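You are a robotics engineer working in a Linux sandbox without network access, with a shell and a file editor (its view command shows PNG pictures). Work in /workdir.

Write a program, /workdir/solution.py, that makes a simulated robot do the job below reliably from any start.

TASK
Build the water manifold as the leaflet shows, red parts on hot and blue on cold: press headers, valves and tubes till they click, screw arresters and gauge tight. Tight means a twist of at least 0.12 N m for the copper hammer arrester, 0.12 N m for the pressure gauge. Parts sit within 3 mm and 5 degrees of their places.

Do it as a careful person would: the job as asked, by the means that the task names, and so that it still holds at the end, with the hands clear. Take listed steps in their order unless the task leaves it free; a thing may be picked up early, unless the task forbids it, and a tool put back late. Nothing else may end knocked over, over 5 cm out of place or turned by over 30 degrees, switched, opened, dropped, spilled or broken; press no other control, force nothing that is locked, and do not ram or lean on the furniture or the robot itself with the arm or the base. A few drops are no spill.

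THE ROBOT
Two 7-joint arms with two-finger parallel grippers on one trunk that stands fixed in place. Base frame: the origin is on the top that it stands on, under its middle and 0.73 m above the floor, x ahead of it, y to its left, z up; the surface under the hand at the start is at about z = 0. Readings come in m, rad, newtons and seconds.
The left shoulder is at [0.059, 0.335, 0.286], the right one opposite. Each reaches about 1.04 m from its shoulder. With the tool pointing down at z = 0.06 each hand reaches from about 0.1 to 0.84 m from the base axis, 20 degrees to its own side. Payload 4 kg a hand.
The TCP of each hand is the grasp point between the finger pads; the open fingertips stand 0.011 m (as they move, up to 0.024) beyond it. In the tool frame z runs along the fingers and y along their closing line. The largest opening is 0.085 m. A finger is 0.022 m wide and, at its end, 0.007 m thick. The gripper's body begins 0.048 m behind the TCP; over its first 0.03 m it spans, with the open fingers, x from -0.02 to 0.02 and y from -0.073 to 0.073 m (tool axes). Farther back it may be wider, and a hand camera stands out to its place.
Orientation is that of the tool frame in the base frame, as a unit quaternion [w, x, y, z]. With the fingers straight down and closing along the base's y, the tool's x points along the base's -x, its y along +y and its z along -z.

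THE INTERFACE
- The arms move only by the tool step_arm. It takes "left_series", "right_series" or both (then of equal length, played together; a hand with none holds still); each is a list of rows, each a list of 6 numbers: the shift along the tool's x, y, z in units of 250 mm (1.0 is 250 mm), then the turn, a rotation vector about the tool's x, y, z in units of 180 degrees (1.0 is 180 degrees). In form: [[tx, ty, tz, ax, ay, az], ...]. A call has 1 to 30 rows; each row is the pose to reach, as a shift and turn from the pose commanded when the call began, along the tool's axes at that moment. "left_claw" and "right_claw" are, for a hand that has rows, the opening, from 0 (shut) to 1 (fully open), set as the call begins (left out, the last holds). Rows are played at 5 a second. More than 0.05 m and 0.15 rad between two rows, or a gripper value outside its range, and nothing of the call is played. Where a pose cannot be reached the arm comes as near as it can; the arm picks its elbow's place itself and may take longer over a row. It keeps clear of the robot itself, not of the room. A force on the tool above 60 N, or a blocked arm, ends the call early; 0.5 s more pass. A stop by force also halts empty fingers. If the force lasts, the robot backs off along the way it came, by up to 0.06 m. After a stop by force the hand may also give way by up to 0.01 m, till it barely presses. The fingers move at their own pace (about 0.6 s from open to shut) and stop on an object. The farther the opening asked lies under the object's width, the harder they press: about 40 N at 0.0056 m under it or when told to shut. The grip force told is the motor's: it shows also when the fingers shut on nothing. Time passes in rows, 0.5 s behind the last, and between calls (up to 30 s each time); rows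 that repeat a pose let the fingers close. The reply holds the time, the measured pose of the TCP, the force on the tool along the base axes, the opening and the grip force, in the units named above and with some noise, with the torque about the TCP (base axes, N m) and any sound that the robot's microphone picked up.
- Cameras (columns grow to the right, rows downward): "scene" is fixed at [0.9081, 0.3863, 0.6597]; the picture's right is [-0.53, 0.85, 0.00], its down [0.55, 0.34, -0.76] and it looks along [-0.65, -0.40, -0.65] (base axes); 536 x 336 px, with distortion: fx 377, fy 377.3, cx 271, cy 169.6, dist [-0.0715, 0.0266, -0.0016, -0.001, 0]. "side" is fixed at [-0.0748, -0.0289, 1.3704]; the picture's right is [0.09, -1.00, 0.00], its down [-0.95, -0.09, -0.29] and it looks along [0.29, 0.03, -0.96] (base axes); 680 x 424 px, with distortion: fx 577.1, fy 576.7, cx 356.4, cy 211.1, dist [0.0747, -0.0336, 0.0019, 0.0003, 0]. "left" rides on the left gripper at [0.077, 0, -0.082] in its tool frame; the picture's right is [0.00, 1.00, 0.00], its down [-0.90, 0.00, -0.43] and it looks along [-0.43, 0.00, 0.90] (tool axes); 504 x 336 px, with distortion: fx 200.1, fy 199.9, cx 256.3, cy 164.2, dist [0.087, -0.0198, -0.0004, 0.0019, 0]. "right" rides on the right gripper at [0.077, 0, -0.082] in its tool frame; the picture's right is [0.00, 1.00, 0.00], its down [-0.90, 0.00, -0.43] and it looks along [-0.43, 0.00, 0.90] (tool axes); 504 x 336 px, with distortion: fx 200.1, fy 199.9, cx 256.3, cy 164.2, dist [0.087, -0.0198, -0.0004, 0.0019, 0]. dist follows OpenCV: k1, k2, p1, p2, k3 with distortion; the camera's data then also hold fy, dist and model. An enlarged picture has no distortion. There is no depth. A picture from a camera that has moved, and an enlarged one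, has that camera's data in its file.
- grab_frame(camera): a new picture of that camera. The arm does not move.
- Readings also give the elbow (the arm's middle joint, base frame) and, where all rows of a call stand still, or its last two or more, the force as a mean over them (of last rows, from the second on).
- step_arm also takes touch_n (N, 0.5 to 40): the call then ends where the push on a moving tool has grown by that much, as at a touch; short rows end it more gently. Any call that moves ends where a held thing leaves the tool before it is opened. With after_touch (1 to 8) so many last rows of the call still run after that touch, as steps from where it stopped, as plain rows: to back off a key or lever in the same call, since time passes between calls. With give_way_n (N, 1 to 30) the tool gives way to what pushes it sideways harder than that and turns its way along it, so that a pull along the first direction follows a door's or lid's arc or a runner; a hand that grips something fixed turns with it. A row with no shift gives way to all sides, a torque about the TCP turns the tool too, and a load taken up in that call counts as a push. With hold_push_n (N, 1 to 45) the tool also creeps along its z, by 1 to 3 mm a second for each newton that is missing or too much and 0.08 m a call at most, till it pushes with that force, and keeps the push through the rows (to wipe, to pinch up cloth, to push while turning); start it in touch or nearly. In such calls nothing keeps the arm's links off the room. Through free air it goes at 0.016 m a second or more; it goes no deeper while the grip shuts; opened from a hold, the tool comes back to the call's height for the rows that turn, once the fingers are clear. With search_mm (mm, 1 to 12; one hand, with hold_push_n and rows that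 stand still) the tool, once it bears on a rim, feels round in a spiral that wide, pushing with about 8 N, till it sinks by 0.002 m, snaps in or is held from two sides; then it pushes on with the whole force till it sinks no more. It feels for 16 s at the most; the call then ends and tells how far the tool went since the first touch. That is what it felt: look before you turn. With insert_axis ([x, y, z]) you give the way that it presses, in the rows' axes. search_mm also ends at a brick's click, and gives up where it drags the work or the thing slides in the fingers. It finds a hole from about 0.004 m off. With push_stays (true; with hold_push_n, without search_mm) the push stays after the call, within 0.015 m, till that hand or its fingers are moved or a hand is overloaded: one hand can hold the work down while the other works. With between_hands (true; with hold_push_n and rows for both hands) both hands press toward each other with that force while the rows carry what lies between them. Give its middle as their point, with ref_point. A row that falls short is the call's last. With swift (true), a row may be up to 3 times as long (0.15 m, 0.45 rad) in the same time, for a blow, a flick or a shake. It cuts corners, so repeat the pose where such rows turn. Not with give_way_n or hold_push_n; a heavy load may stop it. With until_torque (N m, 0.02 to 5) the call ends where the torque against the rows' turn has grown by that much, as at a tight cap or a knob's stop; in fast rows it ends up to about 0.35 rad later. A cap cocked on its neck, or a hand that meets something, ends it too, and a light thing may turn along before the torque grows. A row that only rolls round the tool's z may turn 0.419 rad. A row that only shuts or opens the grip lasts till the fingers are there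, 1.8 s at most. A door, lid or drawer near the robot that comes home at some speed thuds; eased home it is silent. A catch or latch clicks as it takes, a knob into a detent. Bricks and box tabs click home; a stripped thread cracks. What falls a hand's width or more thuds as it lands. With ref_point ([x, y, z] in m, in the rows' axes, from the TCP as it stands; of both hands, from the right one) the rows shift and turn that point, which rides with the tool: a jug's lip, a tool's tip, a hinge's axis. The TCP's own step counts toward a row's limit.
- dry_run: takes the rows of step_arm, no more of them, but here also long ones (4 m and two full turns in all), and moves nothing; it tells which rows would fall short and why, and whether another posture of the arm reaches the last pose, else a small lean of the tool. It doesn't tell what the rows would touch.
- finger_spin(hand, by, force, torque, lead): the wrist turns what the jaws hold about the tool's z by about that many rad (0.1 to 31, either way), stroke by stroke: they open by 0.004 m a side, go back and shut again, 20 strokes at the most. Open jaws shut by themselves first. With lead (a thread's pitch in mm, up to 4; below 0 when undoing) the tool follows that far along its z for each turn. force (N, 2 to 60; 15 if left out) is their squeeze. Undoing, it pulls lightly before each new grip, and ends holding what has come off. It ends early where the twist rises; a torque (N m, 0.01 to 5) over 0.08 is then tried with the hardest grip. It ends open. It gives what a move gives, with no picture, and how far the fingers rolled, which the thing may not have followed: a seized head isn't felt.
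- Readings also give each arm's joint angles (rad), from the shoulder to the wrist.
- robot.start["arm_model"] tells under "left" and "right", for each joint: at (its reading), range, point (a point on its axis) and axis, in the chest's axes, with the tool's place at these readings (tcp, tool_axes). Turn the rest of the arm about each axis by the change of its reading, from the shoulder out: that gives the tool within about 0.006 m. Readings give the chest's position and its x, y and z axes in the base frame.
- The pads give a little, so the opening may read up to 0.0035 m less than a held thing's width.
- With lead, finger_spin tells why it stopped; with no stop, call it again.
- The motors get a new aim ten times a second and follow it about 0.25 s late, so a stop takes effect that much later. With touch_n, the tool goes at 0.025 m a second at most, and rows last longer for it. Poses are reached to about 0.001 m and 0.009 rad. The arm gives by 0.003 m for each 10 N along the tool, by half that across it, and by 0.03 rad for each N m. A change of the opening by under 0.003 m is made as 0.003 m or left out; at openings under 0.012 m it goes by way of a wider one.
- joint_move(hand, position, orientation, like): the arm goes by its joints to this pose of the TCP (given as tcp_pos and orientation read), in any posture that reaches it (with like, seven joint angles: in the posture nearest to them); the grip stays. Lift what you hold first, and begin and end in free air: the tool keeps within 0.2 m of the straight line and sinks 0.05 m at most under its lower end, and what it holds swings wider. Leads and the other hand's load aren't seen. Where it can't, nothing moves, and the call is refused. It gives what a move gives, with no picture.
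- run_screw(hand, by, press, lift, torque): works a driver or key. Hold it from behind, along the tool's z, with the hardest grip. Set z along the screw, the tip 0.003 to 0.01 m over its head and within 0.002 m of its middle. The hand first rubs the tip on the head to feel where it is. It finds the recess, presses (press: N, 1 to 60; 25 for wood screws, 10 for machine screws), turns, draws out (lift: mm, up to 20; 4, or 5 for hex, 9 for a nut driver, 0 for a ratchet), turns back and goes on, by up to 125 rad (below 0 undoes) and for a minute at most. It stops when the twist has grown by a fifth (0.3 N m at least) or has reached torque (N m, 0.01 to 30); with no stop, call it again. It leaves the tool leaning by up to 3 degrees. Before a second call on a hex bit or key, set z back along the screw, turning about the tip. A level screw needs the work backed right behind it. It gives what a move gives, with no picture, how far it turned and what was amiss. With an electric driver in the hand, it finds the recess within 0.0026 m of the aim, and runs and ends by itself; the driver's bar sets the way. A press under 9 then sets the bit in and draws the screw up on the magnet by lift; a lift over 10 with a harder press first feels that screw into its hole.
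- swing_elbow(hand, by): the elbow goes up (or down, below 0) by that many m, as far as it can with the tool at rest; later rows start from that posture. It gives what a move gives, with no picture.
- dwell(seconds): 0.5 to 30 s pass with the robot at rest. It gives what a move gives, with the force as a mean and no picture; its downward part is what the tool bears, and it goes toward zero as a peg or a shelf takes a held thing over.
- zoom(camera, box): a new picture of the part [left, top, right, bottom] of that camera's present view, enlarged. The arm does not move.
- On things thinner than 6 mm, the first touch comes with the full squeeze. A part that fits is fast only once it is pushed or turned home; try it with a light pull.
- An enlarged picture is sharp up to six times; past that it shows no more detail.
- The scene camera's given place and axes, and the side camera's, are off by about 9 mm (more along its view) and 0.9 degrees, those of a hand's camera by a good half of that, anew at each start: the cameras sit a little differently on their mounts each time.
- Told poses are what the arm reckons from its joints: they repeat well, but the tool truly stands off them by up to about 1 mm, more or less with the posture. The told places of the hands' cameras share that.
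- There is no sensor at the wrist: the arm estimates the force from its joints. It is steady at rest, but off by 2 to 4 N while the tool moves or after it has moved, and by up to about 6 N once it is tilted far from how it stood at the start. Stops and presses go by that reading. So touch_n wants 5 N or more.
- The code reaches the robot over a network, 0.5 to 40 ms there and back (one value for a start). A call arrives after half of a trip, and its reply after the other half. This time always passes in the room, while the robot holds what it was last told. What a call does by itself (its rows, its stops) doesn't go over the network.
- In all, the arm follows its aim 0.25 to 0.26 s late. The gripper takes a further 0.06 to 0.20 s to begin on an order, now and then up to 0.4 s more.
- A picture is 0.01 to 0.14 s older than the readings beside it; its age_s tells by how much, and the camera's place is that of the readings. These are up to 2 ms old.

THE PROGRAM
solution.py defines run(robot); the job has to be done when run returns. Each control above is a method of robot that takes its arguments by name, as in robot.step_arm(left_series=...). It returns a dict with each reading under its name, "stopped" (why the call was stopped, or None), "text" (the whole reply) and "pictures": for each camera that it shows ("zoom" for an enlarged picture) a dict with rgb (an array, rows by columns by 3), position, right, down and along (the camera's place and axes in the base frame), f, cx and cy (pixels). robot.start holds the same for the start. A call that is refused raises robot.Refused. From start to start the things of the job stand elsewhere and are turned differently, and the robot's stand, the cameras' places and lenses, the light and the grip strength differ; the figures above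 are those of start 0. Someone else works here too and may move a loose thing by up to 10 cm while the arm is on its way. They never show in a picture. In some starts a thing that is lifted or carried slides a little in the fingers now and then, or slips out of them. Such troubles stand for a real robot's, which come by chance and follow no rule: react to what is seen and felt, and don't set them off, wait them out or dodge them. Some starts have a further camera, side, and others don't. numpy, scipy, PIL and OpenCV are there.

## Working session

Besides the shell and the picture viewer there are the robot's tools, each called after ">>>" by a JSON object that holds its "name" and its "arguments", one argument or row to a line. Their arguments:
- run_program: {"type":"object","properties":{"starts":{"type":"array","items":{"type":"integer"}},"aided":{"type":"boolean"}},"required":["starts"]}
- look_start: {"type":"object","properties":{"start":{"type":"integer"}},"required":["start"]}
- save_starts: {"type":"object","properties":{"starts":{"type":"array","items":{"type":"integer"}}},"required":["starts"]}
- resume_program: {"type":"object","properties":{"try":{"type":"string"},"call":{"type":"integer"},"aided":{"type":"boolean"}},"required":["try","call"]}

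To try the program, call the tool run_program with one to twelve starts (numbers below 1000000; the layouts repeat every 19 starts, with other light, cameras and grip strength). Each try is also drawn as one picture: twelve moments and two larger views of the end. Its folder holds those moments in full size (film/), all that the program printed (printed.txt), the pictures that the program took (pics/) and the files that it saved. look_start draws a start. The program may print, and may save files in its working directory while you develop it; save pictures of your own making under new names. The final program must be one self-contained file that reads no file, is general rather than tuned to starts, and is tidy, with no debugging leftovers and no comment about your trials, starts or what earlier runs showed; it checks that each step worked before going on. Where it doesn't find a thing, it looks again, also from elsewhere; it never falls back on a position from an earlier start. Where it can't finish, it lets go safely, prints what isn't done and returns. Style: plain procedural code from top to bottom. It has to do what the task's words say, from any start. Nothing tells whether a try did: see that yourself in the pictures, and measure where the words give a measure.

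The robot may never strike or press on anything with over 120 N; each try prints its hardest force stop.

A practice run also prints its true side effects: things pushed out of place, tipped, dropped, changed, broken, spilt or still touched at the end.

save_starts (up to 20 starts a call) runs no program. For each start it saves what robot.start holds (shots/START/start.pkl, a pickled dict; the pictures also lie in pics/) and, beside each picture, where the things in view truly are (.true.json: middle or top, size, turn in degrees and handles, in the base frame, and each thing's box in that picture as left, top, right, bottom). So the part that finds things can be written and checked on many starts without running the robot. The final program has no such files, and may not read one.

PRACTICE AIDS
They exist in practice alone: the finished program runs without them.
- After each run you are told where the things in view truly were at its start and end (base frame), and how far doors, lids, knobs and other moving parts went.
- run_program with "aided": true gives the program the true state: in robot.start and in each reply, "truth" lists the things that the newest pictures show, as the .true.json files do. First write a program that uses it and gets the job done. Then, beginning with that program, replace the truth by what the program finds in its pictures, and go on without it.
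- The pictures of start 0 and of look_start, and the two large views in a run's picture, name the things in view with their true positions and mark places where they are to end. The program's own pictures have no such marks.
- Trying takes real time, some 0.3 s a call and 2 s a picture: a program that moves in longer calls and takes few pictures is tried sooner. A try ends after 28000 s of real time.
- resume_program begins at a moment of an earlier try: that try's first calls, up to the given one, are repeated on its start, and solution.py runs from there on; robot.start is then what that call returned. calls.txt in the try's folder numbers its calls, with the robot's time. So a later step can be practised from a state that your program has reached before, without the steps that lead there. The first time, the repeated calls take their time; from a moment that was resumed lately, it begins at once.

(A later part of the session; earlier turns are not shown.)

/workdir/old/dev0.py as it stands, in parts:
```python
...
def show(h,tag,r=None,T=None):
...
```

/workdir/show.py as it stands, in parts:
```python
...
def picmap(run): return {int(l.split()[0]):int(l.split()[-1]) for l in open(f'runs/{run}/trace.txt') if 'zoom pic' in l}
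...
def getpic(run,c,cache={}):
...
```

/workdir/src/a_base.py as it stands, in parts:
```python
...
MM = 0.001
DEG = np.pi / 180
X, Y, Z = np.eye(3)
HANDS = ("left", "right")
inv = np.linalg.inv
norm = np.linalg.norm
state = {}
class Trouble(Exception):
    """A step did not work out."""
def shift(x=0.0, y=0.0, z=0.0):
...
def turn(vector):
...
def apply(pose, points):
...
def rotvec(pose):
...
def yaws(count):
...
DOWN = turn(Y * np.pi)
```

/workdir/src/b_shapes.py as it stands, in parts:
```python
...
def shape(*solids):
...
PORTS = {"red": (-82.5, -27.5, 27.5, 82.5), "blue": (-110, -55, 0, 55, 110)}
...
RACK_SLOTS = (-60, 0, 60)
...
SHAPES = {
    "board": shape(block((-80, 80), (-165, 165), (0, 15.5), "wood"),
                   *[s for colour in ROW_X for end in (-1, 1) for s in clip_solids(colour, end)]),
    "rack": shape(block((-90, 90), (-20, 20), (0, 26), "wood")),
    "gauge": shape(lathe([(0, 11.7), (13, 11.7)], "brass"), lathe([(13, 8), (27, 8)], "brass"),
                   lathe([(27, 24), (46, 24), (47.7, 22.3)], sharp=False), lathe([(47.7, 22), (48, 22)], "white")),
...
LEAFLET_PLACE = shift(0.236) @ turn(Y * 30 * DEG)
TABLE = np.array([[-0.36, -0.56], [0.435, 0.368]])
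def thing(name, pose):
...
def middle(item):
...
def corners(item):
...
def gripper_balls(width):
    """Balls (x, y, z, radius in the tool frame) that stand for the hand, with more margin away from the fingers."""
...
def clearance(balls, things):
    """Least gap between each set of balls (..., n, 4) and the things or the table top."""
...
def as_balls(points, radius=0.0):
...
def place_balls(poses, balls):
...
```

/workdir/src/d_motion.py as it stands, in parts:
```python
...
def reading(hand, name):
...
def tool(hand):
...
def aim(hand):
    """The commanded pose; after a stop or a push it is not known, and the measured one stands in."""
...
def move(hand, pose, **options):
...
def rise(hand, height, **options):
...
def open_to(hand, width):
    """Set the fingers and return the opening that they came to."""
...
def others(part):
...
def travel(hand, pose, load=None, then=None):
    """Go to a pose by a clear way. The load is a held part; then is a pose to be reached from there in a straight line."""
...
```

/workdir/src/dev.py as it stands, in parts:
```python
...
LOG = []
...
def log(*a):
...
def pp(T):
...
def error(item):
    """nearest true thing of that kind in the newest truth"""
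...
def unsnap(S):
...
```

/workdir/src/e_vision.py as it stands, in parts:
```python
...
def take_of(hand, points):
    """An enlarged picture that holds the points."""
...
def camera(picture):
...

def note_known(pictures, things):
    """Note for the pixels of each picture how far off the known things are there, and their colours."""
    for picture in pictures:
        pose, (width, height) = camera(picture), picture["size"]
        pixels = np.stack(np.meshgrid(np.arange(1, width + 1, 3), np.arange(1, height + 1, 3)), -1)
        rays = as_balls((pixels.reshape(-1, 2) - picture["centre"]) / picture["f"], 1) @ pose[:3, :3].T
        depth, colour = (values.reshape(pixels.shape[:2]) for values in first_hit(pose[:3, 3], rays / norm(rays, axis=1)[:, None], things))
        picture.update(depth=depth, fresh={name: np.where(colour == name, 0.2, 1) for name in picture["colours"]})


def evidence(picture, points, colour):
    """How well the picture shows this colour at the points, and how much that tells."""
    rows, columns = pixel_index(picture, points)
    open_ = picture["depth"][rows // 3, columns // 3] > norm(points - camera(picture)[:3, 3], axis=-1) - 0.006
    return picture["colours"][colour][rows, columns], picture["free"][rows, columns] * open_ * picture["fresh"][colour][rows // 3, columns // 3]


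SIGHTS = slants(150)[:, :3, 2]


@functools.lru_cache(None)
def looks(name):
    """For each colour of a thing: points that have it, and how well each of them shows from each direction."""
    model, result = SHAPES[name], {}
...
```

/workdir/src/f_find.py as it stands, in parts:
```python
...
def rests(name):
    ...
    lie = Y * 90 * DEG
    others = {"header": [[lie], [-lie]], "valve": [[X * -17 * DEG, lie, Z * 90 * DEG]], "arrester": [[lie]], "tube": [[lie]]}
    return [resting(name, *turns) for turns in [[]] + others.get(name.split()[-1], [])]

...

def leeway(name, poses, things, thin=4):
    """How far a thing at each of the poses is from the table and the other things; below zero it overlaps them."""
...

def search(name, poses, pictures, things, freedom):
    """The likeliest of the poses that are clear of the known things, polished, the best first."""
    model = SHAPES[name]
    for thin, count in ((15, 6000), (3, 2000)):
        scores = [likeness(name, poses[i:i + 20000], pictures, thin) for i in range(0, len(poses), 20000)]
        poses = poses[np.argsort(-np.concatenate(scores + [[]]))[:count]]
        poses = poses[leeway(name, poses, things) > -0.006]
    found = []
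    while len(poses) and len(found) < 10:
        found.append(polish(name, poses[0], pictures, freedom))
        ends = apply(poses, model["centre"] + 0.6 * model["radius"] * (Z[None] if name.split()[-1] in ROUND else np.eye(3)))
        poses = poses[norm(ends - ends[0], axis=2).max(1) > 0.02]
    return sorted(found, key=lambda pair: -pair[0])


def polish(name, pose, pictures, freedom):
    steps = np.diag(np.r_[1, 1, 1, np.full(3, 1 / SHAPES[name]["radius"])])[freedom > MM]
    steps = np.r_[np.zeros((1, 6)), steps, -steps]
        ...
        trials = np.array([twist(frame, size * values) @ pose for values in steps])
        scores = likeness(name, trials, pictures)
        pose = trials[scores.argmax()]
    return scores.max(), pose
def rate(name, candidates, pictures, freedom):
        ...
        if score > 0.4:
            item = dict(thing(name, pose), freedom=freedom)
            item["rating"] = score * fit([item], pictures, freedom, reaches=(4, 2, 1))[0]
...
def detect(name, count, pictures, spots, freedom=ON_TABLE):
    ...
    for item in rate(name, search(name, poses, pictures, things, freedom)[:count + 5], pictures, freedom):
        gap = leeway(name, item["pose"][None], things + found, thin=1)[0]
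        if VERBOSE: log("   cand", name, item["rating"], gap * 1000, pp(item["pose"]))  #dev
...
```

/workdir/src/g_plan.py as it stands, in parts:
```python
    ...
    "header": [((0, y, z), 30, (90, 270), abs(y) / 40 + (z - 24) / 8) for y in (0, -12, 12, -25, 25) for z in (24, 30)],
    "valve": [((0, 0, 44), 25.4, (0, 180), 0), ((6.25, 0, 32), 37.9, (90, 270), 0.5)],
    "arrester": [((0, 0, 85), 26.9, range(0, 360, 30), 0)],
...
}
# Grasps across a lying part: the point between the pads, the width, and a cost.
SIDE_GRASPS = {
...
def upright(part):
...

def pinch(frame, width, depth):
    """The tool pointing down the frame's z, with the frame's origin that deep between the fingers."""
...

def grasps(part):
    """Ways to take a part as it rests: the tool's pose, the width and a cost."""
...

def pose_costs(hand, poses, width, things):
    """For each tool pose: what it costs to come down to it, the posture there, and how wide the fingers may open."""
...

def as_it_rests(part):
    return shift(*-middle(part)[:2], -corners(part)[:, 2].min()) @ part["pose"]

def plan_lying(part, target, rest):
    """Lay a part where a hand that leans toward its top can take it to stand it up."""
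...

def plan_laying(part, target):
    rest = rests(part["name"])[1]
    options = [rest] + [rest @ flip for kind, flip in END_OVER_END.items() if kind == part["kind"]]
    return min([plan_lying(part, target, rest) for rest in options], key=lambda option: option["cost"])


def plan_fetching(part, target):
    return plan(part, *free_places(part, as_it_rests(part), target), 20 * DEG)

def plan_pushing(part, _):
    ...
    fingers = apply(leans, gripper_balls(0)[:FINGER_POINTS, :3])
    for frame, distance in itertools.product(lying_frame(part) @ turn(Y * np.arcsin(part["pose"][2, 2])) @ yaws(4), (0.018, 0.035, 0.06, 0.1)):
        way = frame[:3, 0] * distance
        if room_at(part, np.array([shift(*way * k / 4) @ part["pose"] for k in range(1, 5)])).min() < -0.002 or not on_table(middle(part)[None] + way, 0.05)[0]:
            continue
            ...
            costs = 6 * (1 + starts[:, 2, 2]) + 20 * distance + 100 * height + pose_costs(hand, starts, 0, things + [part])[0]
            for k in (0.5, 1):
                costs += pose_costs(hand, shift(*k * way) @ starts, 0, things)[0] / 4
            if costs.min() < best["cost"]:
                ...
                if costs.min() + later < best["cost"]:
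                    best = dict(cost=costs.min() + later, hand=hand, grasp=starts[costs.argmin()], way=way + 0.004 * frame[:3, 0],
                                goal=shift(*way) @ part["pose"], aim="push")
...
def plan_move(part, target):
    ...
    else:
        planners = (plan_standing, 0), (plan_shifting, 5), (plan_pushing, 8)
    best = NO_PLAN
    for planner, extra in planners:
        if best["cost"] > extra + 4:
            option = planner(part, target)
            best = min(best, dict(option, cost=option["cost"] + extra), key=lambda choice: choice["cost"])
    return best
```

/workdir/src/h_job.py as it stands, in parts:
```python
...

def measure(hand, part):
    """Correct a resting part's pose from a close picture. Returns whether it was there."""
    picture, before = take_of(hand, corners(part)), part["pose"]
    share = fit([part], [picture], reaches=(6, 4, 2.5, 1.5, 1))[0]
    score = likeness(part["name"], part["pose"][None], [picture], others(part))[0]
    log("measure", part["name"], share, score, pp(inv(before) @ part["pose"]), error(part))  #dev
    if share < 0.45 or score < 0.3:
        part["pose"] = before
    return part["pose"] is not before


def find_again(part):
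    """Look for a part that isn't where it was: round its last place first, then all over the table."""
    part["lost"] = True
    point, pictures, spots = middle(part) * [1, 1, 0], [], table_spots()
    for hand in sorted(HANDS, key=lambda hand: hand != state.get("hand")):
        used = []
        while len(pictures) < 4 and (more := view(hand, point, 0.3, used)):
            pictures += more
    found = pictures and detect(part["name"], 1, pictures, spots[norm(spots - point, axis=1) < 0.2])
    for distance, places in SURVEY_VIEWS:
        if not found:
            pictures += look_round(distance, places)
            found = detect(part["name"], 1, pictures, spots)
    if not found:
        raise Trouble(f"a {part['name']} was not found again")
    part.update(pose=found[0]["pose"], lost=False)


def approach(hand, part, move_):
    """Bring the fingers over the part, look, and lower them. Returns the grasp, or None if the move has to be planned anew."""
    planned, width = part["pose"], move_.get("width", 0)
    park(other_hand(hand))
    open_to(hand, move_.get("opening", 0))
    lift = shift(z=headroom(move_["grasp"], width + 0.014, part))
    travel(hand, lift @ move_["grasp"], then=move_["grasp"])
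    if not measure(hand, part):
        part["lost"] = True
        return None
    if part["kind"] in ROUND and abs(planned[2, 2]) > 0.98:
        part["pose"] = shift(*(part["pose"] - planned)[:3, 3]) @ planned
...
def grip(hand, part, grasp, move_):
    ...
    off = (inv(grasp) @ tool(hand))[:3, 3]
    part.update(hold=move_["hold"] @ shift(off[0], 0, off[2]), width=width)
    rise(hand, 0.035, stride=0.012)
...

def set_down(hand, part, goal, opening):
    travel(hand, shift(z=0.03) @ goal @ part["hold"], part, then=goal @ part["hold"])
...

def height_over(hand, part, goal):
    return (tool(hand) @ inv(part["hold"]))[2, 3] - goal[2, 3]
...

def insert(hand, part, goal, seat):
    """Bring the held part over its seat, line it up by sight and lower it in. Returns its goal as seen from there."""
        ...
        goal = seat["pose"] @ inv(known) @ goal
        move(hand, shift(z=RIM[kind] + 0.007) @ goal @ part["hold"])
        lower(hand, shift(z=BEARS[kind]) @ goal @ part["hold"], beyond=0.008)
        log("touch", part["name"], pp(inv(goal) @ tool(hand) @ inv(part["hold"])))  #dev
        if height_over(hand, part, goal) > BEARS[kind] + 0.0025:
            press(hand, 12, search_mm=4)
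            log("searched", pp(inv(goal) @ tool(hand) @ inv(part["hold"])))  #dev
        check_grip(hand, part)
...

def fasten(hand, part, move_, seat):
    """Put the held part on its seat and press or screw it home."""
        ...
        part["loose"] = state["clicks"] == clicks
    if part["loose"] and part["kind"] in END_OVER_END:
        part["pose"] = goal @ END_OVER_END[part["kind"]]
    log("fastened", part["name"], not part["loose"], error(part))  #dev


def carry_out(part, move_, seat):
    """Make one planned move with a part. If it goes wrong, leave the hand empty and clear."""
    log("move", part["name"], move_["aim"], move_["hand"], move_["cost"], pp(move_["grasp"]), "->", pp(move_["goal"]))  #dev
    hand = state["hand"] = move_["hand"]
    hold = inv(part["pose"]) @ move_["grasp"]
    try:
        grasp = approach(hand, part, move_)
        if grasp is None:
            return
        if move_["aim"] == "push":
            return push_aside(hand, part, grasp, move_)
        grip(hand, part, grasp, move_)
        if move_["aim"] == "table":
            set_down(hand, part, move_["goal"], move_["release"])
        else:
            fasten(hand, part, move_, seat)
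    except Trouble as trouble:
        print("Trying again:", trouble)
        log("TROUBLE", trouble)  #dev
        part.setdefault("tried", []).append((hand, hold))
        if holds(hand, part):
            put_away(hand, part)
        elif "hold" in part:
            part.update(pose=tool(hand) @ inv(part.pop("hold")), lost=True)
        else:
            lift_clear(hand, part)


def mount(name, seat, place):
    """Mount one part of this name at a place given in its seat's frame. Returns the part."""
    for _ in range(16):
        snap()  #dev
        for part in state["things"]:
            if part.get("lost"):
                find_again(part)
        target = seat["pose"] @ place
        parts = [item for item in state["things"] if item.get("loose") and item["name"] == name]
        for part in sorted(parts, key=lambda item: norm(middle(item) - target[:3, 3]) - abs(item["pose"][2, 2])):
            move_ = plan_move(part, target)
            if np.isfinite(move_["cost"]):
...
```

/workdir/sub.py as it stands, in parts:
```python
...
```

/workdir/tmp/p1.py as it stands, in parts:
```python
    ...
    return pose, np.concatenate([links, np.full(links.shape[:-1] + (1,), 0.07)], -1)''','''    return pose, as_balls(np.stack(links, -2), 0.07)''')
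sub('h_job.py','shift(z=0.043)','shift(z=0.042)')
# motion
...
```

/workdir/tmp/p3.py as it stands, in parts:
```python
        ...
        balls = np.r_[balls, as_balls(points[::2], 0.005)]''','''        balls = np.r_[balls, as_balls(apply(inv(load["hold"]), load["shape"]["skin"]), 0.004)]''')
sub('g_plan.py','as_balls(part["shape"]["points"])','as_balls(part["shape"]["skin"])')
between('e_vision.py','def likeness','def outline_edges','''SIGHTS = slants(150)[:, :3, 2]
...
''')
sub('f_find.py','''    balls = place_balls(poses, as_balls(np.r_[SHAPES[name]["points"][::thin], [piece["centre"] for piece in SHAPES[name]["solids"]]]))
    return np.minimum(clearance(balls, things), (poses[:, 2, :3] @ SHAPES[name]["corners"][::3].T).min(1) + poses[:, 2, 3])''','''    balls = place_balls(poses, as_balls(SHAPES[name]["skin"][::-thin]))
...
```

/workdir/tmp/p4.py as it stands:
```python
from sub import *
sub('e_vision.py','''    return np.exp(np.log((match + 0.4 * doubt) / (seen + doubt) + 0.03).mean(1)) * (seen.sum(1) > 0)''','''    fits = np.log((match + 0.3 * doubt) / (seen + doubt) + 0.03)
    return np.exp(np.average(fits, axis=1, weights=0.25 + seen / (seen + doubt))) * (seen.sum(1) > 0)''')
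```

```bash
cd /workdir && cat > tmp/p5.py <<'E'
from sub import *
sub('f_find.py','''    others = {"header": [[lie], [-lie]], "valve": [[X * -17 * DEG, lie, Z * 90 * DEG]], "arrester": [[lie]], "tube": [[lie]]}''',
'''    others = {"header": [[lie], [-lie]], "valve": [[X * -17 * DEG, lie, Z * 90 * DEG]], "arrester": [[lie]], "tube": [[lie]],
              "gauge": [[lie], [2 * lie]]}''')
between('g_plan.py','# Grasps across a lying part','NO_PLAN','''# Grasps across a lying part: the point between the pads, the width, the line that they have to close along, and a cost.
SIDE_GRASPS = {
    "valve": [((6.25, 0, z), 37.9, X, abs(z - 30) / 12) for z in (30, 20, 40)] + [((0, 0, z), 25.4, Y, 1.5) for z in (14, 46)]
             + [((0, 0, z), 25.4, None, 3) for z in (-1, 61)],
    "arrester": [((0, 0, z), 26.9, None, abs(z - 58) / 25) for z in (58, 70, 45, 84, 30)] + [((0, 0, 5), 23, None, 4)],
    "tube": [((0, 0, z), 16, None, abs(z - 50) / 25) for z in (50, 65, 35, 80, 12)],
    "gauge": [((0, 0, 38), 48, None, 0), ((0, 0, 7), 23, None, 2)],
}
''')
between('g_plan.py','def grasps(part):','def pose_costs','''def side_grasps(part):
    """Grasps across a part that lies or leans. A header is taken by a stub, or by the hexagon under it."""
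    kind, pose, ways = part["kind"], part["pose"], []
    frame, floor = lying_frame(part), corners(part)[:, 2].min()
    places = SIDE_GRASPS.get(kind) or [((0, y, 49), 18.5, Y, abs(y) / 30) for y in PORTS[part["name"].split()[0]][-3:-1]]
    for (place, width, line, cost), tilt, roll in itertools.product(places, range(-90, 91, 10), (0, -12, 12, -22, 22, -35, 35)):
        point, axes = apply(pose, np.array([place]) * MM)[0], frame @ turn(X * roll * DEG) @ turn(Y * tilt * DEG)
        askew = line is not None and abs(axes[:3, 1] @ pose[:3, :3] @ line) < 0.935
        if axes[2, 2] < 0.45 or askew or kind == "header" and (tilt < 0 or roll):
            continue
        depth = min((point[2] - floor - 0.0022 - np.abs(axes[2, :2]) @ [0.011, width * MM / 2 + 0.011]) / axes[2, 2], 0.008)
        for less, heading in itertools.product((0, 0.005) if perched(part) else (0,), (0, np.pi)):
            if depth - less > (0.0012 if roll or less else -0.003):
                ways.append((pinch(shift(*point) @ axes @ turn(Z * heading), width * MM, depth - less), width * MM, cost + abs(roll) / 8 + 200 * less))
    if kind == "valve":
        centre = shift(*pose[:3, 3] + 0.03 * pose[:3, 2]) @ frame
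        ways += [(pinch(centre @ turn(X * roll * DEG) @ turn(Z * heading * DEG), 0.06, depth), 0.06, 1 + (depth < 0))
                 for heading in (90, 270) for roll in (0, -15, 15, -30, 30) for depth in (0.005, -0.004)]
    return ways


def grasps(part):
    """Ways to take a part as it rests: the tool's pose, the width and a cost."""
    kind, pose = part["kind"], part["pose"]
    if upright(part):
        return top_grasps(part, pose)
    if not upside_down(part):
        return side_grasps(part)
    point, width = SIDE_GRASPS[kind][0][:2]
    centre = pose @ shift(*np.multiply(point, MM)) @ DOWN
    ways = [(pinch(centre @ turn(Z * heading * DEG) @ turn(Y * lean * DEG), width * MM, depth), width * MM, 0)
            for heading in range(90, 450, 180 if kind == "valve" else 30) for lean in (-55, -40, 40, 55) for depth in (0.006, -0.004)]
    return ways + (top_grasps(part, pose @ END_OVER_END[kind]) if kind in END_OVER_END else [])


''')
sub('g_plan.py','''def pinch(frame''','''def perched(part):
    """Whether a part has come to lie on or against other things."""
    return part.get("freedom") is ANYHOW


def pinch(frame''')
sub('g_plan.py','''def perched(part):
    """Whether a part has come to lie on or against other things."""
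    return part.get("freedom") is ANYHOW
''','''def perched(part):
    return part.get("perched", False)
''')
sub('f_find.py','''dict(thing(name, pose), freedom=freedom)''','''dict(thing(name, pose), perched=freedom is ANYHOW)''')
sub('g_plan.py','''[((0, 0, 44), 25.4, (0, 180), 0), ((6.25, 0, 32), 37.9, (90, 270), 0.5)]''','''[((0, 0, 44), 25.4, (0, 180), 1.5), ((6.25, 0, 32), 37.9, (90, 270), 0)]''')
between('g_plan.py','def as_it_rests','def plan_lying','''def all_rests(part):
    return [rest @ flip for rest in rests(part["name"]) for flip in (np.eye(4), END_OVER_END.get(part["kind"])) if flip is not None]


def as_it_rests(part):
    """The rest that is nearest to a part's pose; if none is near, the part is only laid level and left to roll."""
    rest = max(all_rests(part), key=lambda pose: pose[2, :3] @ part["pose"][2, :3])
    return rest if rest[2, :3] @ part["pose"][2, :3] > 0.85 else resting(part["name"], rotvec(inv(lying_frame(part)) @ part["pose"]))


''')
between('g_plan.py','def plan_laying','def plan_fetching','''def plan_laying(part, target):
    options = [plan_lying(part, target, rest) for rest in all_rests(part) if abs(rest[2, 2]) < 0.7]
    return min(options, key=lambda option: option["cost"])


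''')
sub('g_plan.py','''(0.018, 0.035, 0.06, 0.1)):''','''(0.018, 0.035, 0.06, 0.1, 0.16, 0.23)):''')
sub('g_plan.py','''for k in range(1, 5)])).min() < -0.002''','''for k in np.arange(0.25, 4.1, 0.25)])).min() < -0.002''')
sub('g_plan.py','''            for k in (0.5, 1):
                costs += pose_costs(hand, shift(*k * way) @ starts, 0, things)[0] / 4''','''            for k in np.arange(distance, 0, -0.03) / distance:
                costs[costs < best["cost"]] += pose_costs(hand, shift(*k * way) @ starts[costs < best["cost"]], 0, things)[0] * 0.015 / distance''')
sub('g_plan.py','''way=way + 0.004 * frame[:3, 0],''','''way=way,''')
sub('g_plan.py','''(plan_shifting, 5), (plan_pushing, 8)''','''(plan_shifting, 5), (plan_pushing, 8), (plan_fetching, 12)''')
sub('g_plan.py','''*free_places(part, as_it_rests(part), target), 20 * DEG)''','''*free_places(part, as_it_rests(part), target), 50 * DEG)''')

between('h_job.py','def measure','def approach','''def measure(hand, part):
    """Correct a resting part's pose from a close picture. Returns whether it was there."""
    picture, before = take_of(hand, corners(part)), part["pose"]
    share = fit([part], [picture], ANYHOW / 4 if perched(part) else ON_TABLE, reaches=(6, 4, 2.5, 1.5, 1))[0]
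    note_known([picture], others(part))
    score = likeness(part["name"], part["pose"][None], [picture])[0]
    log("measure", part["name"], share, score, pp(inv(before) @ part["pose"]), error(part))  #dev
    if share < 0.4 or score < 0.3:
        part["pose"] = before
    return part["pose"] is not before


def recognise(part, pictures, spots):
    """The best sighting of a lost part: back in the hole or on the seat where it last was, on the table, or lying anyhow."""
    name, found = part["name"], detect(part["name"], 1, pictures, spots[clearance(as_balls(spots[:, None] + 0.012 * Z), others(None)) > 0])
    found += rate(name, [polish(name, home, pictures, ON_TABLE) for home in part.get("homes", [])], pictures, ON_TABLE)
    if max([item["rating"] for item in found] + [0]) < 0.6:
        found += detect(name, 1, pictures, spots, ANYHOW)
    log("sightings", [(round(item["rating"], 2), perched(item), error(item)) for item in found])  #dev
    return max([item for item in found if item["rating"] > 0.33], key=lambda item: item["rating"] * (1 - 0.15 * perched(item)), default=None)


def find_again(part):
    """Look for a part that isn't where it was: round its last place first, then all over the table."""
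    part["lost"] = True
    point, pictures, found = middle(part) * [1, 1, 0], [], None
    spots = apply(state["board"]["pose"], grid(*TABLE))
    for radius, offsets in ((0.16, 0.05 * yaws(3)[:, :3, 0]), (0.3, -0.13 * yaws(5)[:, :3, 0])):
        for offset in offsets if not found else ():
            hands = sorted(HANDS, key=lambda hand: hand != state.get("hand"))
            for hand in hands:
                if more := view(hand, point + offset, 0.3, [picture["tool"] for picture in pictures[-4::2]]):
                    pictures, state["hand"] = pictures + more, hand
                    break
        found = found or pictures and recognise(part, pictures, spots[norm(spots - point, axis=1) < radius])
    for distance, places in SURVEY_VIEWS:
        if not found:
            pictures += look_round(distance, places)
            found = recognise(part, pictures, spots)
    if not found:
        raise Trouble(f"a {part['name']} was not found again")
    # Which end is which does not show, so a part is taken to have turned as little as it could.
    before, moved = part["pose"], (middle(found) - middle(part)) * [1, 1, 0]
    poses = [found["pose"] @ flip for flip in (np.eye(4), END_OVER_END.get(part["kind"])) if flip is not None]
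    pose = max(poses, key=lambda p: p[2, 1] * before[2, 1] + p[:3, 2] @ (0.5 * before[:3, 2] + 0.2 * moved / (norm(moved) + MM)))
    part.update(pose=pose, perched=perched(found), lost=False)
    log("found again", part["name"], perched(part), pp(pose), error(part))  #dev


''')
sub('h_job.py','''    part.update(hold=move_["hold"] @ shift(off[0], 0, off[2]), width=width)''','''    part.update(hold=move_["hold"] @ shift(off[0], 0, off[2]), width=width, homes=[part["pose"]] * upright(part), perched=False)''')
between('h_job.py','def set_down','def height_over','''def set_down(hand, part, goal, opening, leeway_=0.014):
    travel(hand, shift(z=0.025) @ goal @ part["hold"], part, then=goal @ part["hold"])
    check_grip(hand, part)
    height = lower(hand, goal @ part["hold"], beyond=0.008)
    log("set down", part["name"], height * 1000)  #dev
    check_grip(hand, part)
    if height > leeway_:
        state["things"].append(thing("unknown", shift(*goal[:2, 3])))
        rise(hand, 0.03)
        raise Trouble(f"the spot for a {part['name']} was not free")
    let_go(hand, part, opening)
    part["pose"] = goal


def put_away(hand, part, rest):
    """Set a held part down on a free spot, upright if its hold allows, else as it rested before."""
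    for pose in (np.eye(4), rest):
        goals, costs = free_places(part, pose, part["pose"])
        place_costs, _, openings = pose_costs(hand, goals @ part["hold"], part["width"], others(part))
        if (pose @ part["hold"])[2, 2] < -0.3 and np.isfinite(costs + place_costs).any():
            best = (costs + place_costs).argmin()
            return set_down(hand, part, goals[best], openings[best], 0.03)
    raise Trouble(f"there is no free spot for a {part['name']}")


def push_aside(hand, part, grasp, move_):
    way = move_["way"] / norm(move_["way"])
    line = np.array([shift(*way * k * MM) @ grasp for k in range(40)])
    slack = (clearance(place_balls(line, gripper_balls(0)), [part]) < 0).argmax() * MM
    move(hand, shift(*move_["way"] + slack * way) @ grasp, stride=0.005, touch_n=15)
    move(hand, shift(*-0.004 * way) @ aim(hand))
    lift_clear(hand, part)
    part["pose"] = move_["goal"]
    part["lost"] = perched(part) or not measure(hand, part)


''')
between('h_job.py','def carry_out','def mount','''def carry_out(part, move_, seat):
    """Make one planned move with a part. If it goes wrong, leave the hand empty and clear."""
    log("move", part["name"], move_["aim"], move_["hand"], move_["cost"], pp(move_["grasp"]), "->", pp(move_["goal"]))  #dev
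    hand = state["hand"] = move_["hand"]
    hold, rest = inv(part["pose"]) @ move_["grasp"], as_it_rests(part)
    try:
        grasp = approach(hand, part, move_)
        if grasp is None:
            return
        if move_["aim"] == "push":
            return push_aside(hand, part, grasp, move_)
        grip(hand, part, grasp, move_)
        if move_["aim"] == "table":
            set_down(hand, part, move_["goal"], move_["release"])
        else:
            part["homes"].append(shift(z=BEARS[part["kind"]]) @ move_["goal"])
            fasten(hand, part, move_, seat)
    except Trouble as trouble:
        print("Trying again:", trouble)
        log("TROUBLE", trouble)  #dev
        if "hold" not in part or holds(hand, part):
            part.setdefault("tried", []).append((hand, hold))
        recover(hand, part, rest)


def recover(hand, part, rest):
    """After a move that went wrong: put the part down if it is still held, else note that it has to be looked for."""
    try:
        if holds(hand, part):
            put_away(hand, part, rest)
    except Trouble:
        if holds(hand, part):
            raise
    if "hold" in part:
        part.update(pose=tool(hand) @ inv(part.pop("hold")), lost=True)
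    lift_clear(hand, part)


''')
sub('h_job.py','''def insert(hand, part, goal, seat):''','''def line_up(hand, part, goal, seat):
    """See a held tube's foot and the socket close under it in one picture. Returns the goal that brings the two together."""
    picture = take_of(hand, goal[:3, 3] + [0, 0, 0.019] + 0.017 * np.r_[np.eye(3), -np.eye(3)])
    part["pose"] = tool(hand) @ inv(part["hold"])
    before = part["pose"], seat["pose"]
    shares = fit([part, seat], [picture], np.array([2, 2, 0.02, 0.3, 0.3, 0.3]) * MM, reaches=(3, 2, 1.2, 0.8))
    offset = ((seat["pose"] - before[1]) - (part["pose"] - before[0]))[:3, 3] * [1, 1, 0]
    log("line up", np.round(shares, 2), (part["pose"] - before[0])[:2, 3] * 1000, (seat["pose"] - before[1])[:2, 3] * 1000)  #dev
    part["pose"], seat["pose"] = before
    return shift(*offset) @ goal if min(shares) > 0.4 else goal


def insert(hand, part, goal, seat):''')
sub('h_job.py','''        move(hand, shift(z=RIM[kind] + 0.007) @ goal @ part["hold"])
        lower(hand, shift(z=BEARS[kind]) @ goal @ part["hold"], beyond=0.008)''','''        move(hand, shift(z=RIM[kind] + 0.007) @ goal @ part["hold"])
        aimed = goal
        if kind == "tube":
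            aimed = line_up(hand, part, goal, seat)
            move(hand, shift(z=RIM[kind] + 0.005) @ aimed @ part["hold"])
        lower(hand, shift(z=BEARS[kind]) @ aimed @ part["hold"], beyond=0.008)''')
sub('h_job.py','''def fasten(hand''','''def straighten(hand, part, move_):
    """Turn a seated valve till its handle points as it should."""
    goal = part["pose"]
    for _ in range(3):
        if not measure(hand, part):
            break
        angle = rotvec(goal @ inv(part["pose"]))[2]
        if abs(angle) < 2 * DEG:
            break
        grasp = part["pose"] @ move_["hold"]
        open_to(hand, move_["release"])
        move(hand, shift(z=headroom(grasp, move_["release"], part)) @ grasp)
        if lower(hand, grasp) < 0.003:
            open_to(hand, 0)
            change = twist(shift(*part["pose"][:3, 3]), [0, 0, 0, 0, 0, angle])
            move(hand, change @ aim(hand), until_torque=0.6)
            log("straighten", angle / DEG, state["readings"]["stopped"], reading(hand, "moment"))  #dev
            part["pose"] = change @ part["pose"]
            open_to(hand, move_["release"])
        lift_clear(hand, part)
    part["pose"] = goal


def fasten(hand''')
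sub('h_job.py','''    if part["loose"] and part["kind"] in END_OVER_END:
        part["pose"] = goal @ END_OVER_END[part["kind"]]
''','''    if part["loose"] and part["kind"] in END_OVER_END:
        part["pose"] = goal @ END_OVER_END[part["kind"]]
    elif part["kind"] == "valve":
        straighten(hand, part, move_)
''')
sub('h_job.py','''    for _ in range(16):''','''    for _ in range(25):''')
E
python tmp/p5.py && cat > exp/drops.py <<'E'

import random
DROP = dict(p=0.35, kinds=None, left=None, rnd=random.Random(5), yaw=0)
_call, _grip = call, grip
def grip(hand, part, grasp, move_):
    r = DROP['rnd']
    DROP['left'] = None
    if r.random() < (DROP['p'][part['kind']] if isinstance(DROP['p'], dict) else DROP['p']) and part.get('drops', 0) < 2:
        DROP['left'] = r.choice([0, 0, 1, 2, 2, 3, 3, 4, 5]); DROP['part'] = part
    _grip(hand, part, grasp, move_)
def call(control, **a):
    reply = _call(control, **a)
    part = DROP.get('part')
    if DROP['left'] is not None and 'hold' in part and control in ('step_arm', 'joint_move') and not any(k in a for k in ('hold_push_n', 'touch_n', 'left_claw', 'right_claw')):
        DROP['left'] -= 1
        if DROP['left'] < 0:
            DROP['left'] = None; hand = state['hand']; part['drops'] = part.get('drops', 0) + 1
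            log('DROP', part['name'], pp(tool(hand) @ inv(part['hold'])))
            _call('step_arm', **{hand + '_series': [[0] * 6] * 4, hand + '_claw': min(1, (part['width'] + 0.004) / 0.085)})
            reply = _call('step_arm', **{hand + '_series': [[0] * 6] * 4, hand + '_claw': 0})
            reply['stopped'] = 'the held thing left the tool'
    return reply
_run = run
def run(robot):
    DROP['rnd'].seed(int(robot.start['left_tcp_pos'][0] * 1e4))
    _run(robot)
E
python mk.py && cat > t4.py <<'E'
exec(open('/workdir/vis.py').read())
exec(open('/workdir/tmp/world.py').read())
def code(m): return 'NONE' if m['cost']>100 else '%s%.0f%s'%(m['hand'][0].upper(),m['cost'],{'place':'','push':'P','table':'>' if m['goal'][2,2]>0.9 else '~'}[m['aim']])
def carry_out(part,m,seat):
    line.append(part['name'][0]+part['kind'][0]+code(m)); part['pose']=m['goal']; state['hand']=m['hand']; part['loose']=m['aim']!='place'
snap=lambda *a:0
if __name__=='__main__':
  for s in map(int,sys.argv[1:]):
    world(s); state.pop('hand',None); line=[]; t0=time.time(); done={'board':state['board']}
    make_room(leaflet_steps()); line.append('|')
    for label,name,seat,place in leaflet_steps():
        try: done[label]=mount(name,done[seat],place)
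        except Trouble as e:
            line.append('FAIL(%s)'%label*any(t.get('loose') and t['name']==name for t in state['things'])); done[label]=thing(name,done[seat]['pose']@place); state['things'].append(done[label])
    print(s,' '.join(line),'%.0fs'%(time.time()-t0),flush=True)
E
sed -n '/^def world/,/^SIDEFLIP/p' old/t4.py 2>/dev/null | head -1; cat > tmp/world.py <<'E'
SIDEFLIP={}
def world(s):
    T=truth(s); yb=[t['centre'][1] for t in T if t['name']=='red tube'][0]-0.315
    B=thing('board',shift(0.285,yb)); state['board']=B
    W=[thing('stand',np.eye(4)),B,thing('leaflet',B['pose']@LEAFLET_PLACE),thing('neighbours',B['pose'])]
    for c,y in (('red',0.315),('blue',-0.315)):
        W.append(thing('rack',shift(0.3,yb+y))); W+=[dict(thing(c+' tube',shift(0.3+x/1000,yb+y,0.006)),loose=True) for x in RACK_SLOTS]
    for t in T:
        n=t['name']; c=np.array(t['centre']); a=t['yaw']*DEG
        if 'tube' in n: continue
        if 'header' in n:
            name=('red' if 'hot' in n else 'blue')+' header'
            R=rests(name)[0] if c[2]>0.02 else rests(name)[1+SIDEFLIP.get(s,0)]
            pose=turn(Z*(a+np.pi/2))@R
        elif 'valve' in n:
            name=n.split()[0]+' valve'; pose=rests(name)[1]; h=pose[:3,0]; pose=turn(Z*(a-np.arctan2(h[1],h[0])))@pose
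        elif 'gauge' in n: name='gauge'; pose=np.eye(4)
        else: name='arrester'; pose=np.eye(4) if c[2]>0.03 else turn(Z*a)@rests(name)[1]
        it=dict(thing(name,pose),loose=True); m=middle(it); it['pose']=shift(*(c-m)[:2])@pose; W.append(it)
    state['things']=W; return B['pose']
E
grep -h "found red header" runs/017_start4/log.txt | head -1; python truths.py | grep -E "^(4|5|11|13|15) " | grep -o -E "^[0-9]+|H\([^)]*\)" | paste - -; (python t4.py 4 15 & python t4.py 18 13; wait)
```

```text
1700 lines
  38   62.3 found red header 0.639 (379.2 165.4 15.3 | 123.1 -90.0 56.5)
4	H(405,165|90)
5	H(400,12|-97)
11	H(401,10|87)
13	H(394,57|86)
15	H(407,577|-88)
4 | bhL0 rhL7> rhL0 ggR1 aaR4> aaR0 aaL3> aaL0 bvR6> bvR0 bvR4> bvR1 bvL8~ bvL1> bvL0 rvL3> rvR3 rvR3> rvR1 rvL11~ rvL2> rvL0 btL0 btL1 btL0 rtR2 rtL1 rtL0 22s
18 rvL16P | bhL0 rhL10 ggL0 aaR5> aaL1 aaL7~ aaL2> aaL1 bvL6> bvL0 bvL3> bvL1 bvL8~ bvL4> bvL0 rvL7~ rvL7~ rvL2> rvL4 rvL2> rvL2 rvL2> rvL1 btL0 btL0 btL0 rtL1 rtL1 rtL0 28s
13 | bhL0 rhL6> rhR2 ggR0 aaR11~ aaR2> aaR0 aaL4> aaL0 bvL7> bvL1 bvL3> bvL0 bvL8~ bvL2> bvL1 rvR8> rvR0 rvL3> rvL3  btL0 btL0 btL0 rtL0 rtL0 rtL0 22s
15 | bhL0 rhL4> rhL9> rhL9> rhL9> rhL9> rhL9> rhL9> rhL9> rhL9> rhL9> rhL9> rhL9> rhL9> rhL9> rhL9> rhL9> rhL9> rhL9> rhL9> rhL9> rhL9> rhL9> rhL9> rhL9> rhL9> FAIL(red header) ggR2 aaR5> aaL1 aaL2> aaL1 bvR14~ bvL2> bvL0 bvL8~ bvL2> bvL1 bvL3> bvL0 rvL8~ rvL4> rvL4 rvL2> rvL2 rvL4> rvL1 btL0 btL0 btL0 rtL1 rtL1 rtL0 37s
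```

```bash
cd /workdir && cat > tmp/p6.py <<'E'
from sub import *
sub('g_plan.py','''    best = NO_PLAN
    for planner, extra in planners:
        if best["cost"] > extra + 4:
            option = planner(part, target)
            best = min(best, dict(option, cost=option["cost"] + extra), key=lambda choice: choice["cost"])
    return best''','''    best, detours = NO_PLAN, part.setdefault("detours", [])
    for planner, extra in planners:
        extra *= 1 + 0.6 * detours.count(planner.__name__)
        if best["cost"] > extra + 4:
            option = planner(part, target)
            best = min(best, dict(option, cost=option["cost"] + extra, by=planner.__name__), key=lambda choice: choice["cost"])
    detours.append(best.get("by"))
    return best''')
E
python tmp/p6.py; cat > t9.py <<'E'
"""t9.py run name firstcall lastcall : offline recognise + plan"""
exec(open('/workdir/show.py').read().split("if __name__")[0])
VERBOSE=True
run,c0,c1=sys.argv[1],int(sys.argv[2]),int(sys.argv[3])
P=[getpic(run,c) for c in picmap(run) if c0<=c<=c1]
S=[s for s in map(pickle.loads,pickle.load(open(f'runs/{run}/snaps.pkl','rb'))) if s['call']<=c0 and not s.get('extra')][-1]
unsnap(S); state['readings']=S['readings']
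part=[t for t in state['things'] if t.get('lost')][0]
if 'rack' in sys.argv: part['homes']=[shift(0.2395,-0.2384,0.006)]
spots=apply(state['board']['pose'],grid(*TABLE)); point=middle(part)*[1,1,0]
t0=time.time(); f=recognise(part,P,spots[norm(spots-point,axis=1)<0.16]); print('\n'.join(LOG),time.time()-t0)
if f:
    part.update(pose=f['pose'],perched=perched(f),lost=False)
    if 'plan' in sys.argv:
        for planner in (plan_standing,plan_shifting,plan_pushing,plan_fetching):
            t0=time.time(); m=planner(part,state['board']['pose']@shift(-0.043,0.03,0.052)); print(planner.__name__,m['cost'],m.get('hand'),m.get('width'),'grasp' in m and pp(m['grasp']),'%.0fs'%(time.time()-t0))
tile([draw(p,[f] if f else []) for p in P[:6]],'tmp/o.png',3,0.85)
E
python t9.py 017_start6 568 574 rack | tail -4; python t9.py 017_start9 473 479 plan
```

```text
   0 1501.2 sightings [(np.float64(0.71), False, '')] 0.12205743789672852
   0 1215.6    cand red valve 0.414 -7.651 (284.7 87.6 12.8 | -134.3 32.3 -42.4)
   0 1215.6    cand red valve 0.350 -5.792 (260.4 5.8 25.5 | 50.0 62.7 8.7)
   0 1215.6    cand red valve 0.341 -13.665 (300.9 40.2 39.4 | 140.3 -36.0 -175.0)
   0 1215.6    cand red valve 0.329 -8.787 (300.4 35.6 46.4 | 128.2 -17.5 -99.4)
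   0 1215.6    cand red valve 0.303 -5.706 (258.5 65.5 42.7 | -158.2 82.1 178.0)
   0 1215.6    cand red valve 0.302 -7.326 (306.5 50.7 54.6 | -152.2 -19.4 144.2)
   0 1215.6 sightings [] 8.62781834602356
```

```bash
cd /workdir && python show.py 017_start9 474c 475c 477c 478c 477r 474r; grep "zoom" runs/017_start9/trace.txt | sed -n '81,88p' | tr '\n' ' '
```

```text
 468 zoom pic 80  474 zoom pic 81  475 zoom pic 82  477 zoom pic 83  478 zoom pic 84  483 zoom pic 85  484 zoom pic 86  486 zoom pic 87 
```

View /workdir/tmp/o.png

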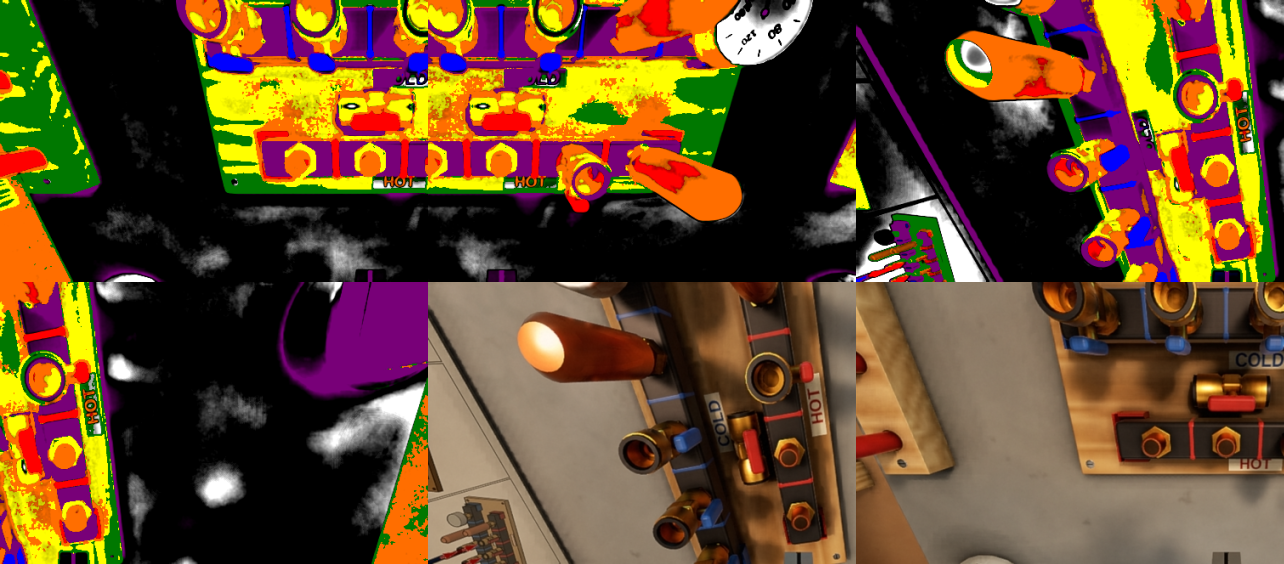

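```bash
cd /workdir && cat > tmp/p7.py <<'E'
from sub import *
between('e_vision.py','def note_known','SIGHTS =','''def note_known(pictures, things):
    """Note for the pixels of each picture how far off the known things are there, and how much of each colour they explain."""
    for picture in pictures:
        pose, (width, height) = camera(picture), picture["size"]
        pixels = np.stack(np.meshgrid(np.arange(1, width, 3), np.arange(1, height, 3)), -1)
        rays = as_balls((pixels.reshape(-1, 2) - picture["centre"]) / picture["f"], 1) @ pose[:3, :3].T
        depth, label = (values.reshape(pixels.shape[:2]) for values in first_hit(pose[:3, 3], rays / norm(rays, axis=1)[:, None], things))
        picture["depth"], picture["fresh"] = depth, {}
        for colour, fits in picture["colours"].items():
            usual = np.zeros(label.shape)
            for known in set(label.ravel()) - {"", "other"} if colour != "dim" else ():
                usual[label == known] = 1 if known == colour else fits[1::3, 1::3][label == known].mean()
            picture["fresh"][colour] = 1 - 0.6 * cv2.dilate(usual, np.ones((3, 3)))


def evidence(picture, points, colour):
    """How well the picture shows this colour at the points, and whether they are in sight."""
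    rows, columns = pixel_index(picture, points)
    open_ = picture["depth"][rows // 3, columns // 3] > norm(points - camera(picture)[:3, 3], axis=-1) - 0.006
    return picture["colours"][colour][rows, columns] * picture["fresh"][colour][rows // 3, columns // 3], picture["free"][rows, columns] & open_


''')
between('f_find.py','def search(','def polish','''def search(name, poses, pictures, things, freedom):
    """The likeliest of the poses that rest on something and are clear of the known things, polished, the best first."""
    model = SHAPES[name]
    for thin, count in ((15, 20000), (3, 2000)):
        scores = [likeness(name, poses[i:i + 20000], pictures, thin) for i in range(0, len(poses), 20000)]
        poses = poses[np.argsort(-np.concatenate(scores + [[]]))[:count]]
        gap = leeway(name, poses, things, thin // 3)
        poses = poses[(gap > -0.005) & (gap < 0.003 + thin / 2000)]
    found = []
    while len(poses) and len(found) < 12:
        found.append(polish(name, poses[0], pictures, things, freedom))
        ends = apply(poses, model["centre"] + 0.6 * model["radius"] * (Z[None] if name.split()[-1] in ROUND else np.eye(3)))
        poses = poses[norm(ends - ends[0], axis=2).max(1) > 0.4 * min(model["radius"], 0.05)]
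    return sorted(found, key=lambda pair: -pair[0])


''')
sub('f_find.py','def polish(name, pose, pictures, freedom):','def polish(name, pose, pictures, things, freedom):')
sub('f_find.py','''        scores = likeness(name, trials, pictures)
''','''        scores = likeness(name, trials, pictures) + 50 * np.minimum(leeway(name, trials, things, 2) + 0.0015, 0)
''')
sub('f_find.py','def leeway(name, poses, things, thin=4):','def leeway(name, poses, things, thin=1):')
sub('f_find.py',', thin=1)[0]',')[0]')
sub('h_job.py','polish(name, home, pictures, ON_TABLE)','polish(name, home, pictures, [], ON_TABLE)')
E
python tmp/p7.py; python t9.py 017_start9 473 479 plan
```

```text
   0 1215.6    cand red valve 0.369 -3.176 (288.7 71.4 15.0 | 175.8 -8.2 -30.8)
   0 1215.6 found red valve 0.369 (288.7 71.4 15.0 | 175.8 -8.2 -30.8)
   0 1215.6    cand red valve 0.333 -7.210 (295.0 82.1 15.6 | -173.9 5.6 -47.2)
   0 1215.6    cand red valve 0.333 -9.586 (290.9 78.7 36.0 | -168.3 10.0 -43.7)
   0 1215.6    cand red valve 0.325 -9.536 (295.1 56.1 21.8 | -169.9 7.6 -16.2)
   0 1215.6    cand red valve 0.293 -8.351 (282.0 88.1 16.1 | -147.9 17.9 -51.0)
   0 1215.6    cand red valve 0.278 -9.440 (290.5 81.8 36.8 | -161.3 17.9 -42.7)
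   0 1215.6 sightings [(np.float64(0.37), True, '')] 15.276952028274536
plan_standing inf None None False 1s
plan_shifting inf None None False 0s
plan_pushing inf None None False 0s
plan_fetching inf None None False 1s
```

View /workdir/tmp/o.png

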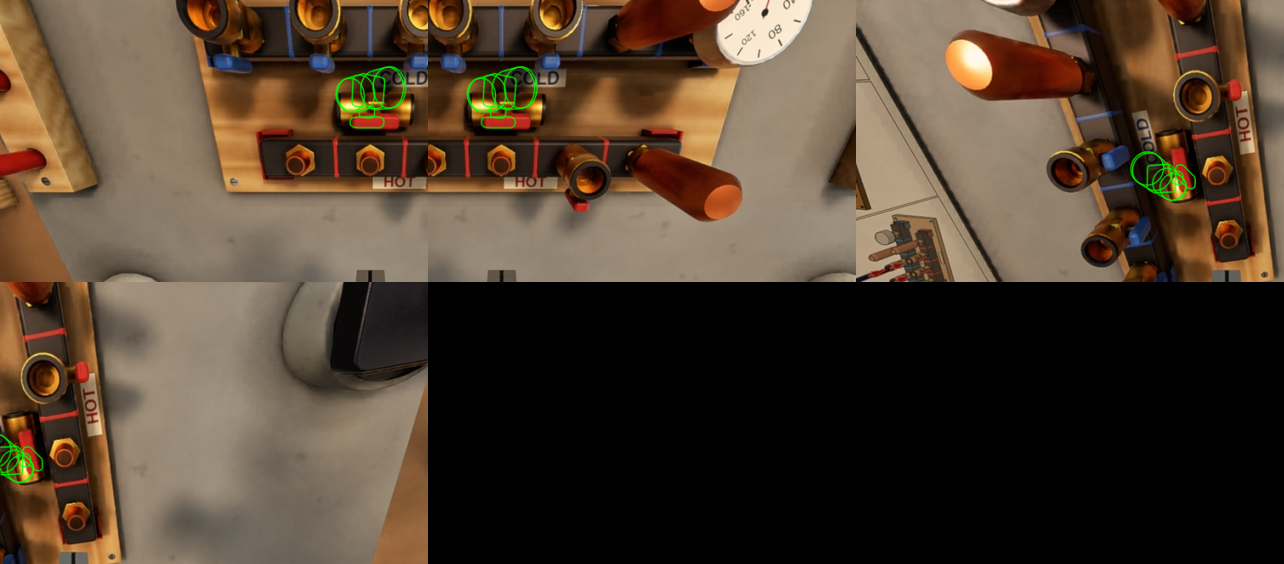

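```bash
cd /workdir && cat > tmp/d1.py <<'E'
import sys; sys.argv=['','017_start9','473','479']
exec(open('/workdir/t9.py').read().split("t0=time.time(); f=")[0])
things=others(None); note_known(P,things)
def groups(name,pose):
    out={}
    for colour,(pts,shown) in looks(name).items():
        m=s=0
        for p in P:
            t=pose[:3,:3].T@(camera(p)[:3,3]-pose[:3,3]); v,w=evidence(p,apply(pose,pts),colour); w=w*shown[(SIGHTS@t).argmax()]/(t@t); m+=(v*w).sum(); s+=w.sum()
        out[colour]=(round(m/(s+1e-9),2),round(s))
    return out
best=[]
for x in (.27,.275,.28):
  for y in (.055,.06,.065):
    it=thing('red valve',shift(x,y,.0282)@turn(Y*-30*DEG)@turn(Y*-90*DEG)@turn(X*90*DEG)@shift(z=-.03))
    sh=fit([it],P,ANYHOW,reaches=(6,4,2,1))[0]; best.append((sh,it))
sh,it=max(best,key=lambda b:b[0]); print(sh,pp(it['pose']),middle(it),likeness('red valve',it['pose'][None],P),groups('red valve',it['pose']),leeway('red valve',it['pose'][None],things))
f=shift(.2887,.0714,.015); f[:3,:3]=Rotation.from_euler('ZYX',[175.8,-8.2,-30.8],degrees=True).as_matrix(); print(likeness('red valve',f[None],P),groups('red valve',f))
poses=fallen_poses('red valve',P,spots[norm(spots-point,axis=1)<0.16],things)
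pts=np.array([[0,0,0],[0,0,.06],[.025,0,.03]]); d=np.minimum(*[norm(apply(poses@fl,pts)-apply(it['pose'],pts),axis=2).max(1) for fl in (np.eye(4),END_OVER_END['valve'])]); k=np.argsort(d)[:8]
print(len(poses),d[k]*1000,likeness('red valve',poses[k],P,15),likeness('red valve',poses[k],P,3),leeway('red valve',poses[k],things)*1000)
tile([draw(p,[it]) for p in P[:6]],'tmp/o.png',2,1)
E
python tmp/d1.py
```

```text
0.830423940149626 (278.4 80.1 27.0 | -179.7 -69.3 -90.0) [0.276 0.05  0.033] [0.474] {'brass': (np.float64(0.41), 1028), 'dark': (np.float64(0.19), 1005), 'red': (np.float64(0.9), 1387)} [-0.001]
[0.589] {'brass': (np.float64(0.42), 611), 'dark': (np.float64(0.51), 1588), 'red': (np.float64(0.94), 665)}
481600 [3.416 4.051 5.606 5.773 5.809 6.046 6.439 6.837] [0.573 0.503 0.283 0.215 0.16  0.55  0.598 0.252] [0.494 0.489 0.334 0.292 0.262 0.474 0.454 0.366] [-2.263 -2.349 -4.391 -2.263 -2.349 -1.666 -4.321 -2.263]
```

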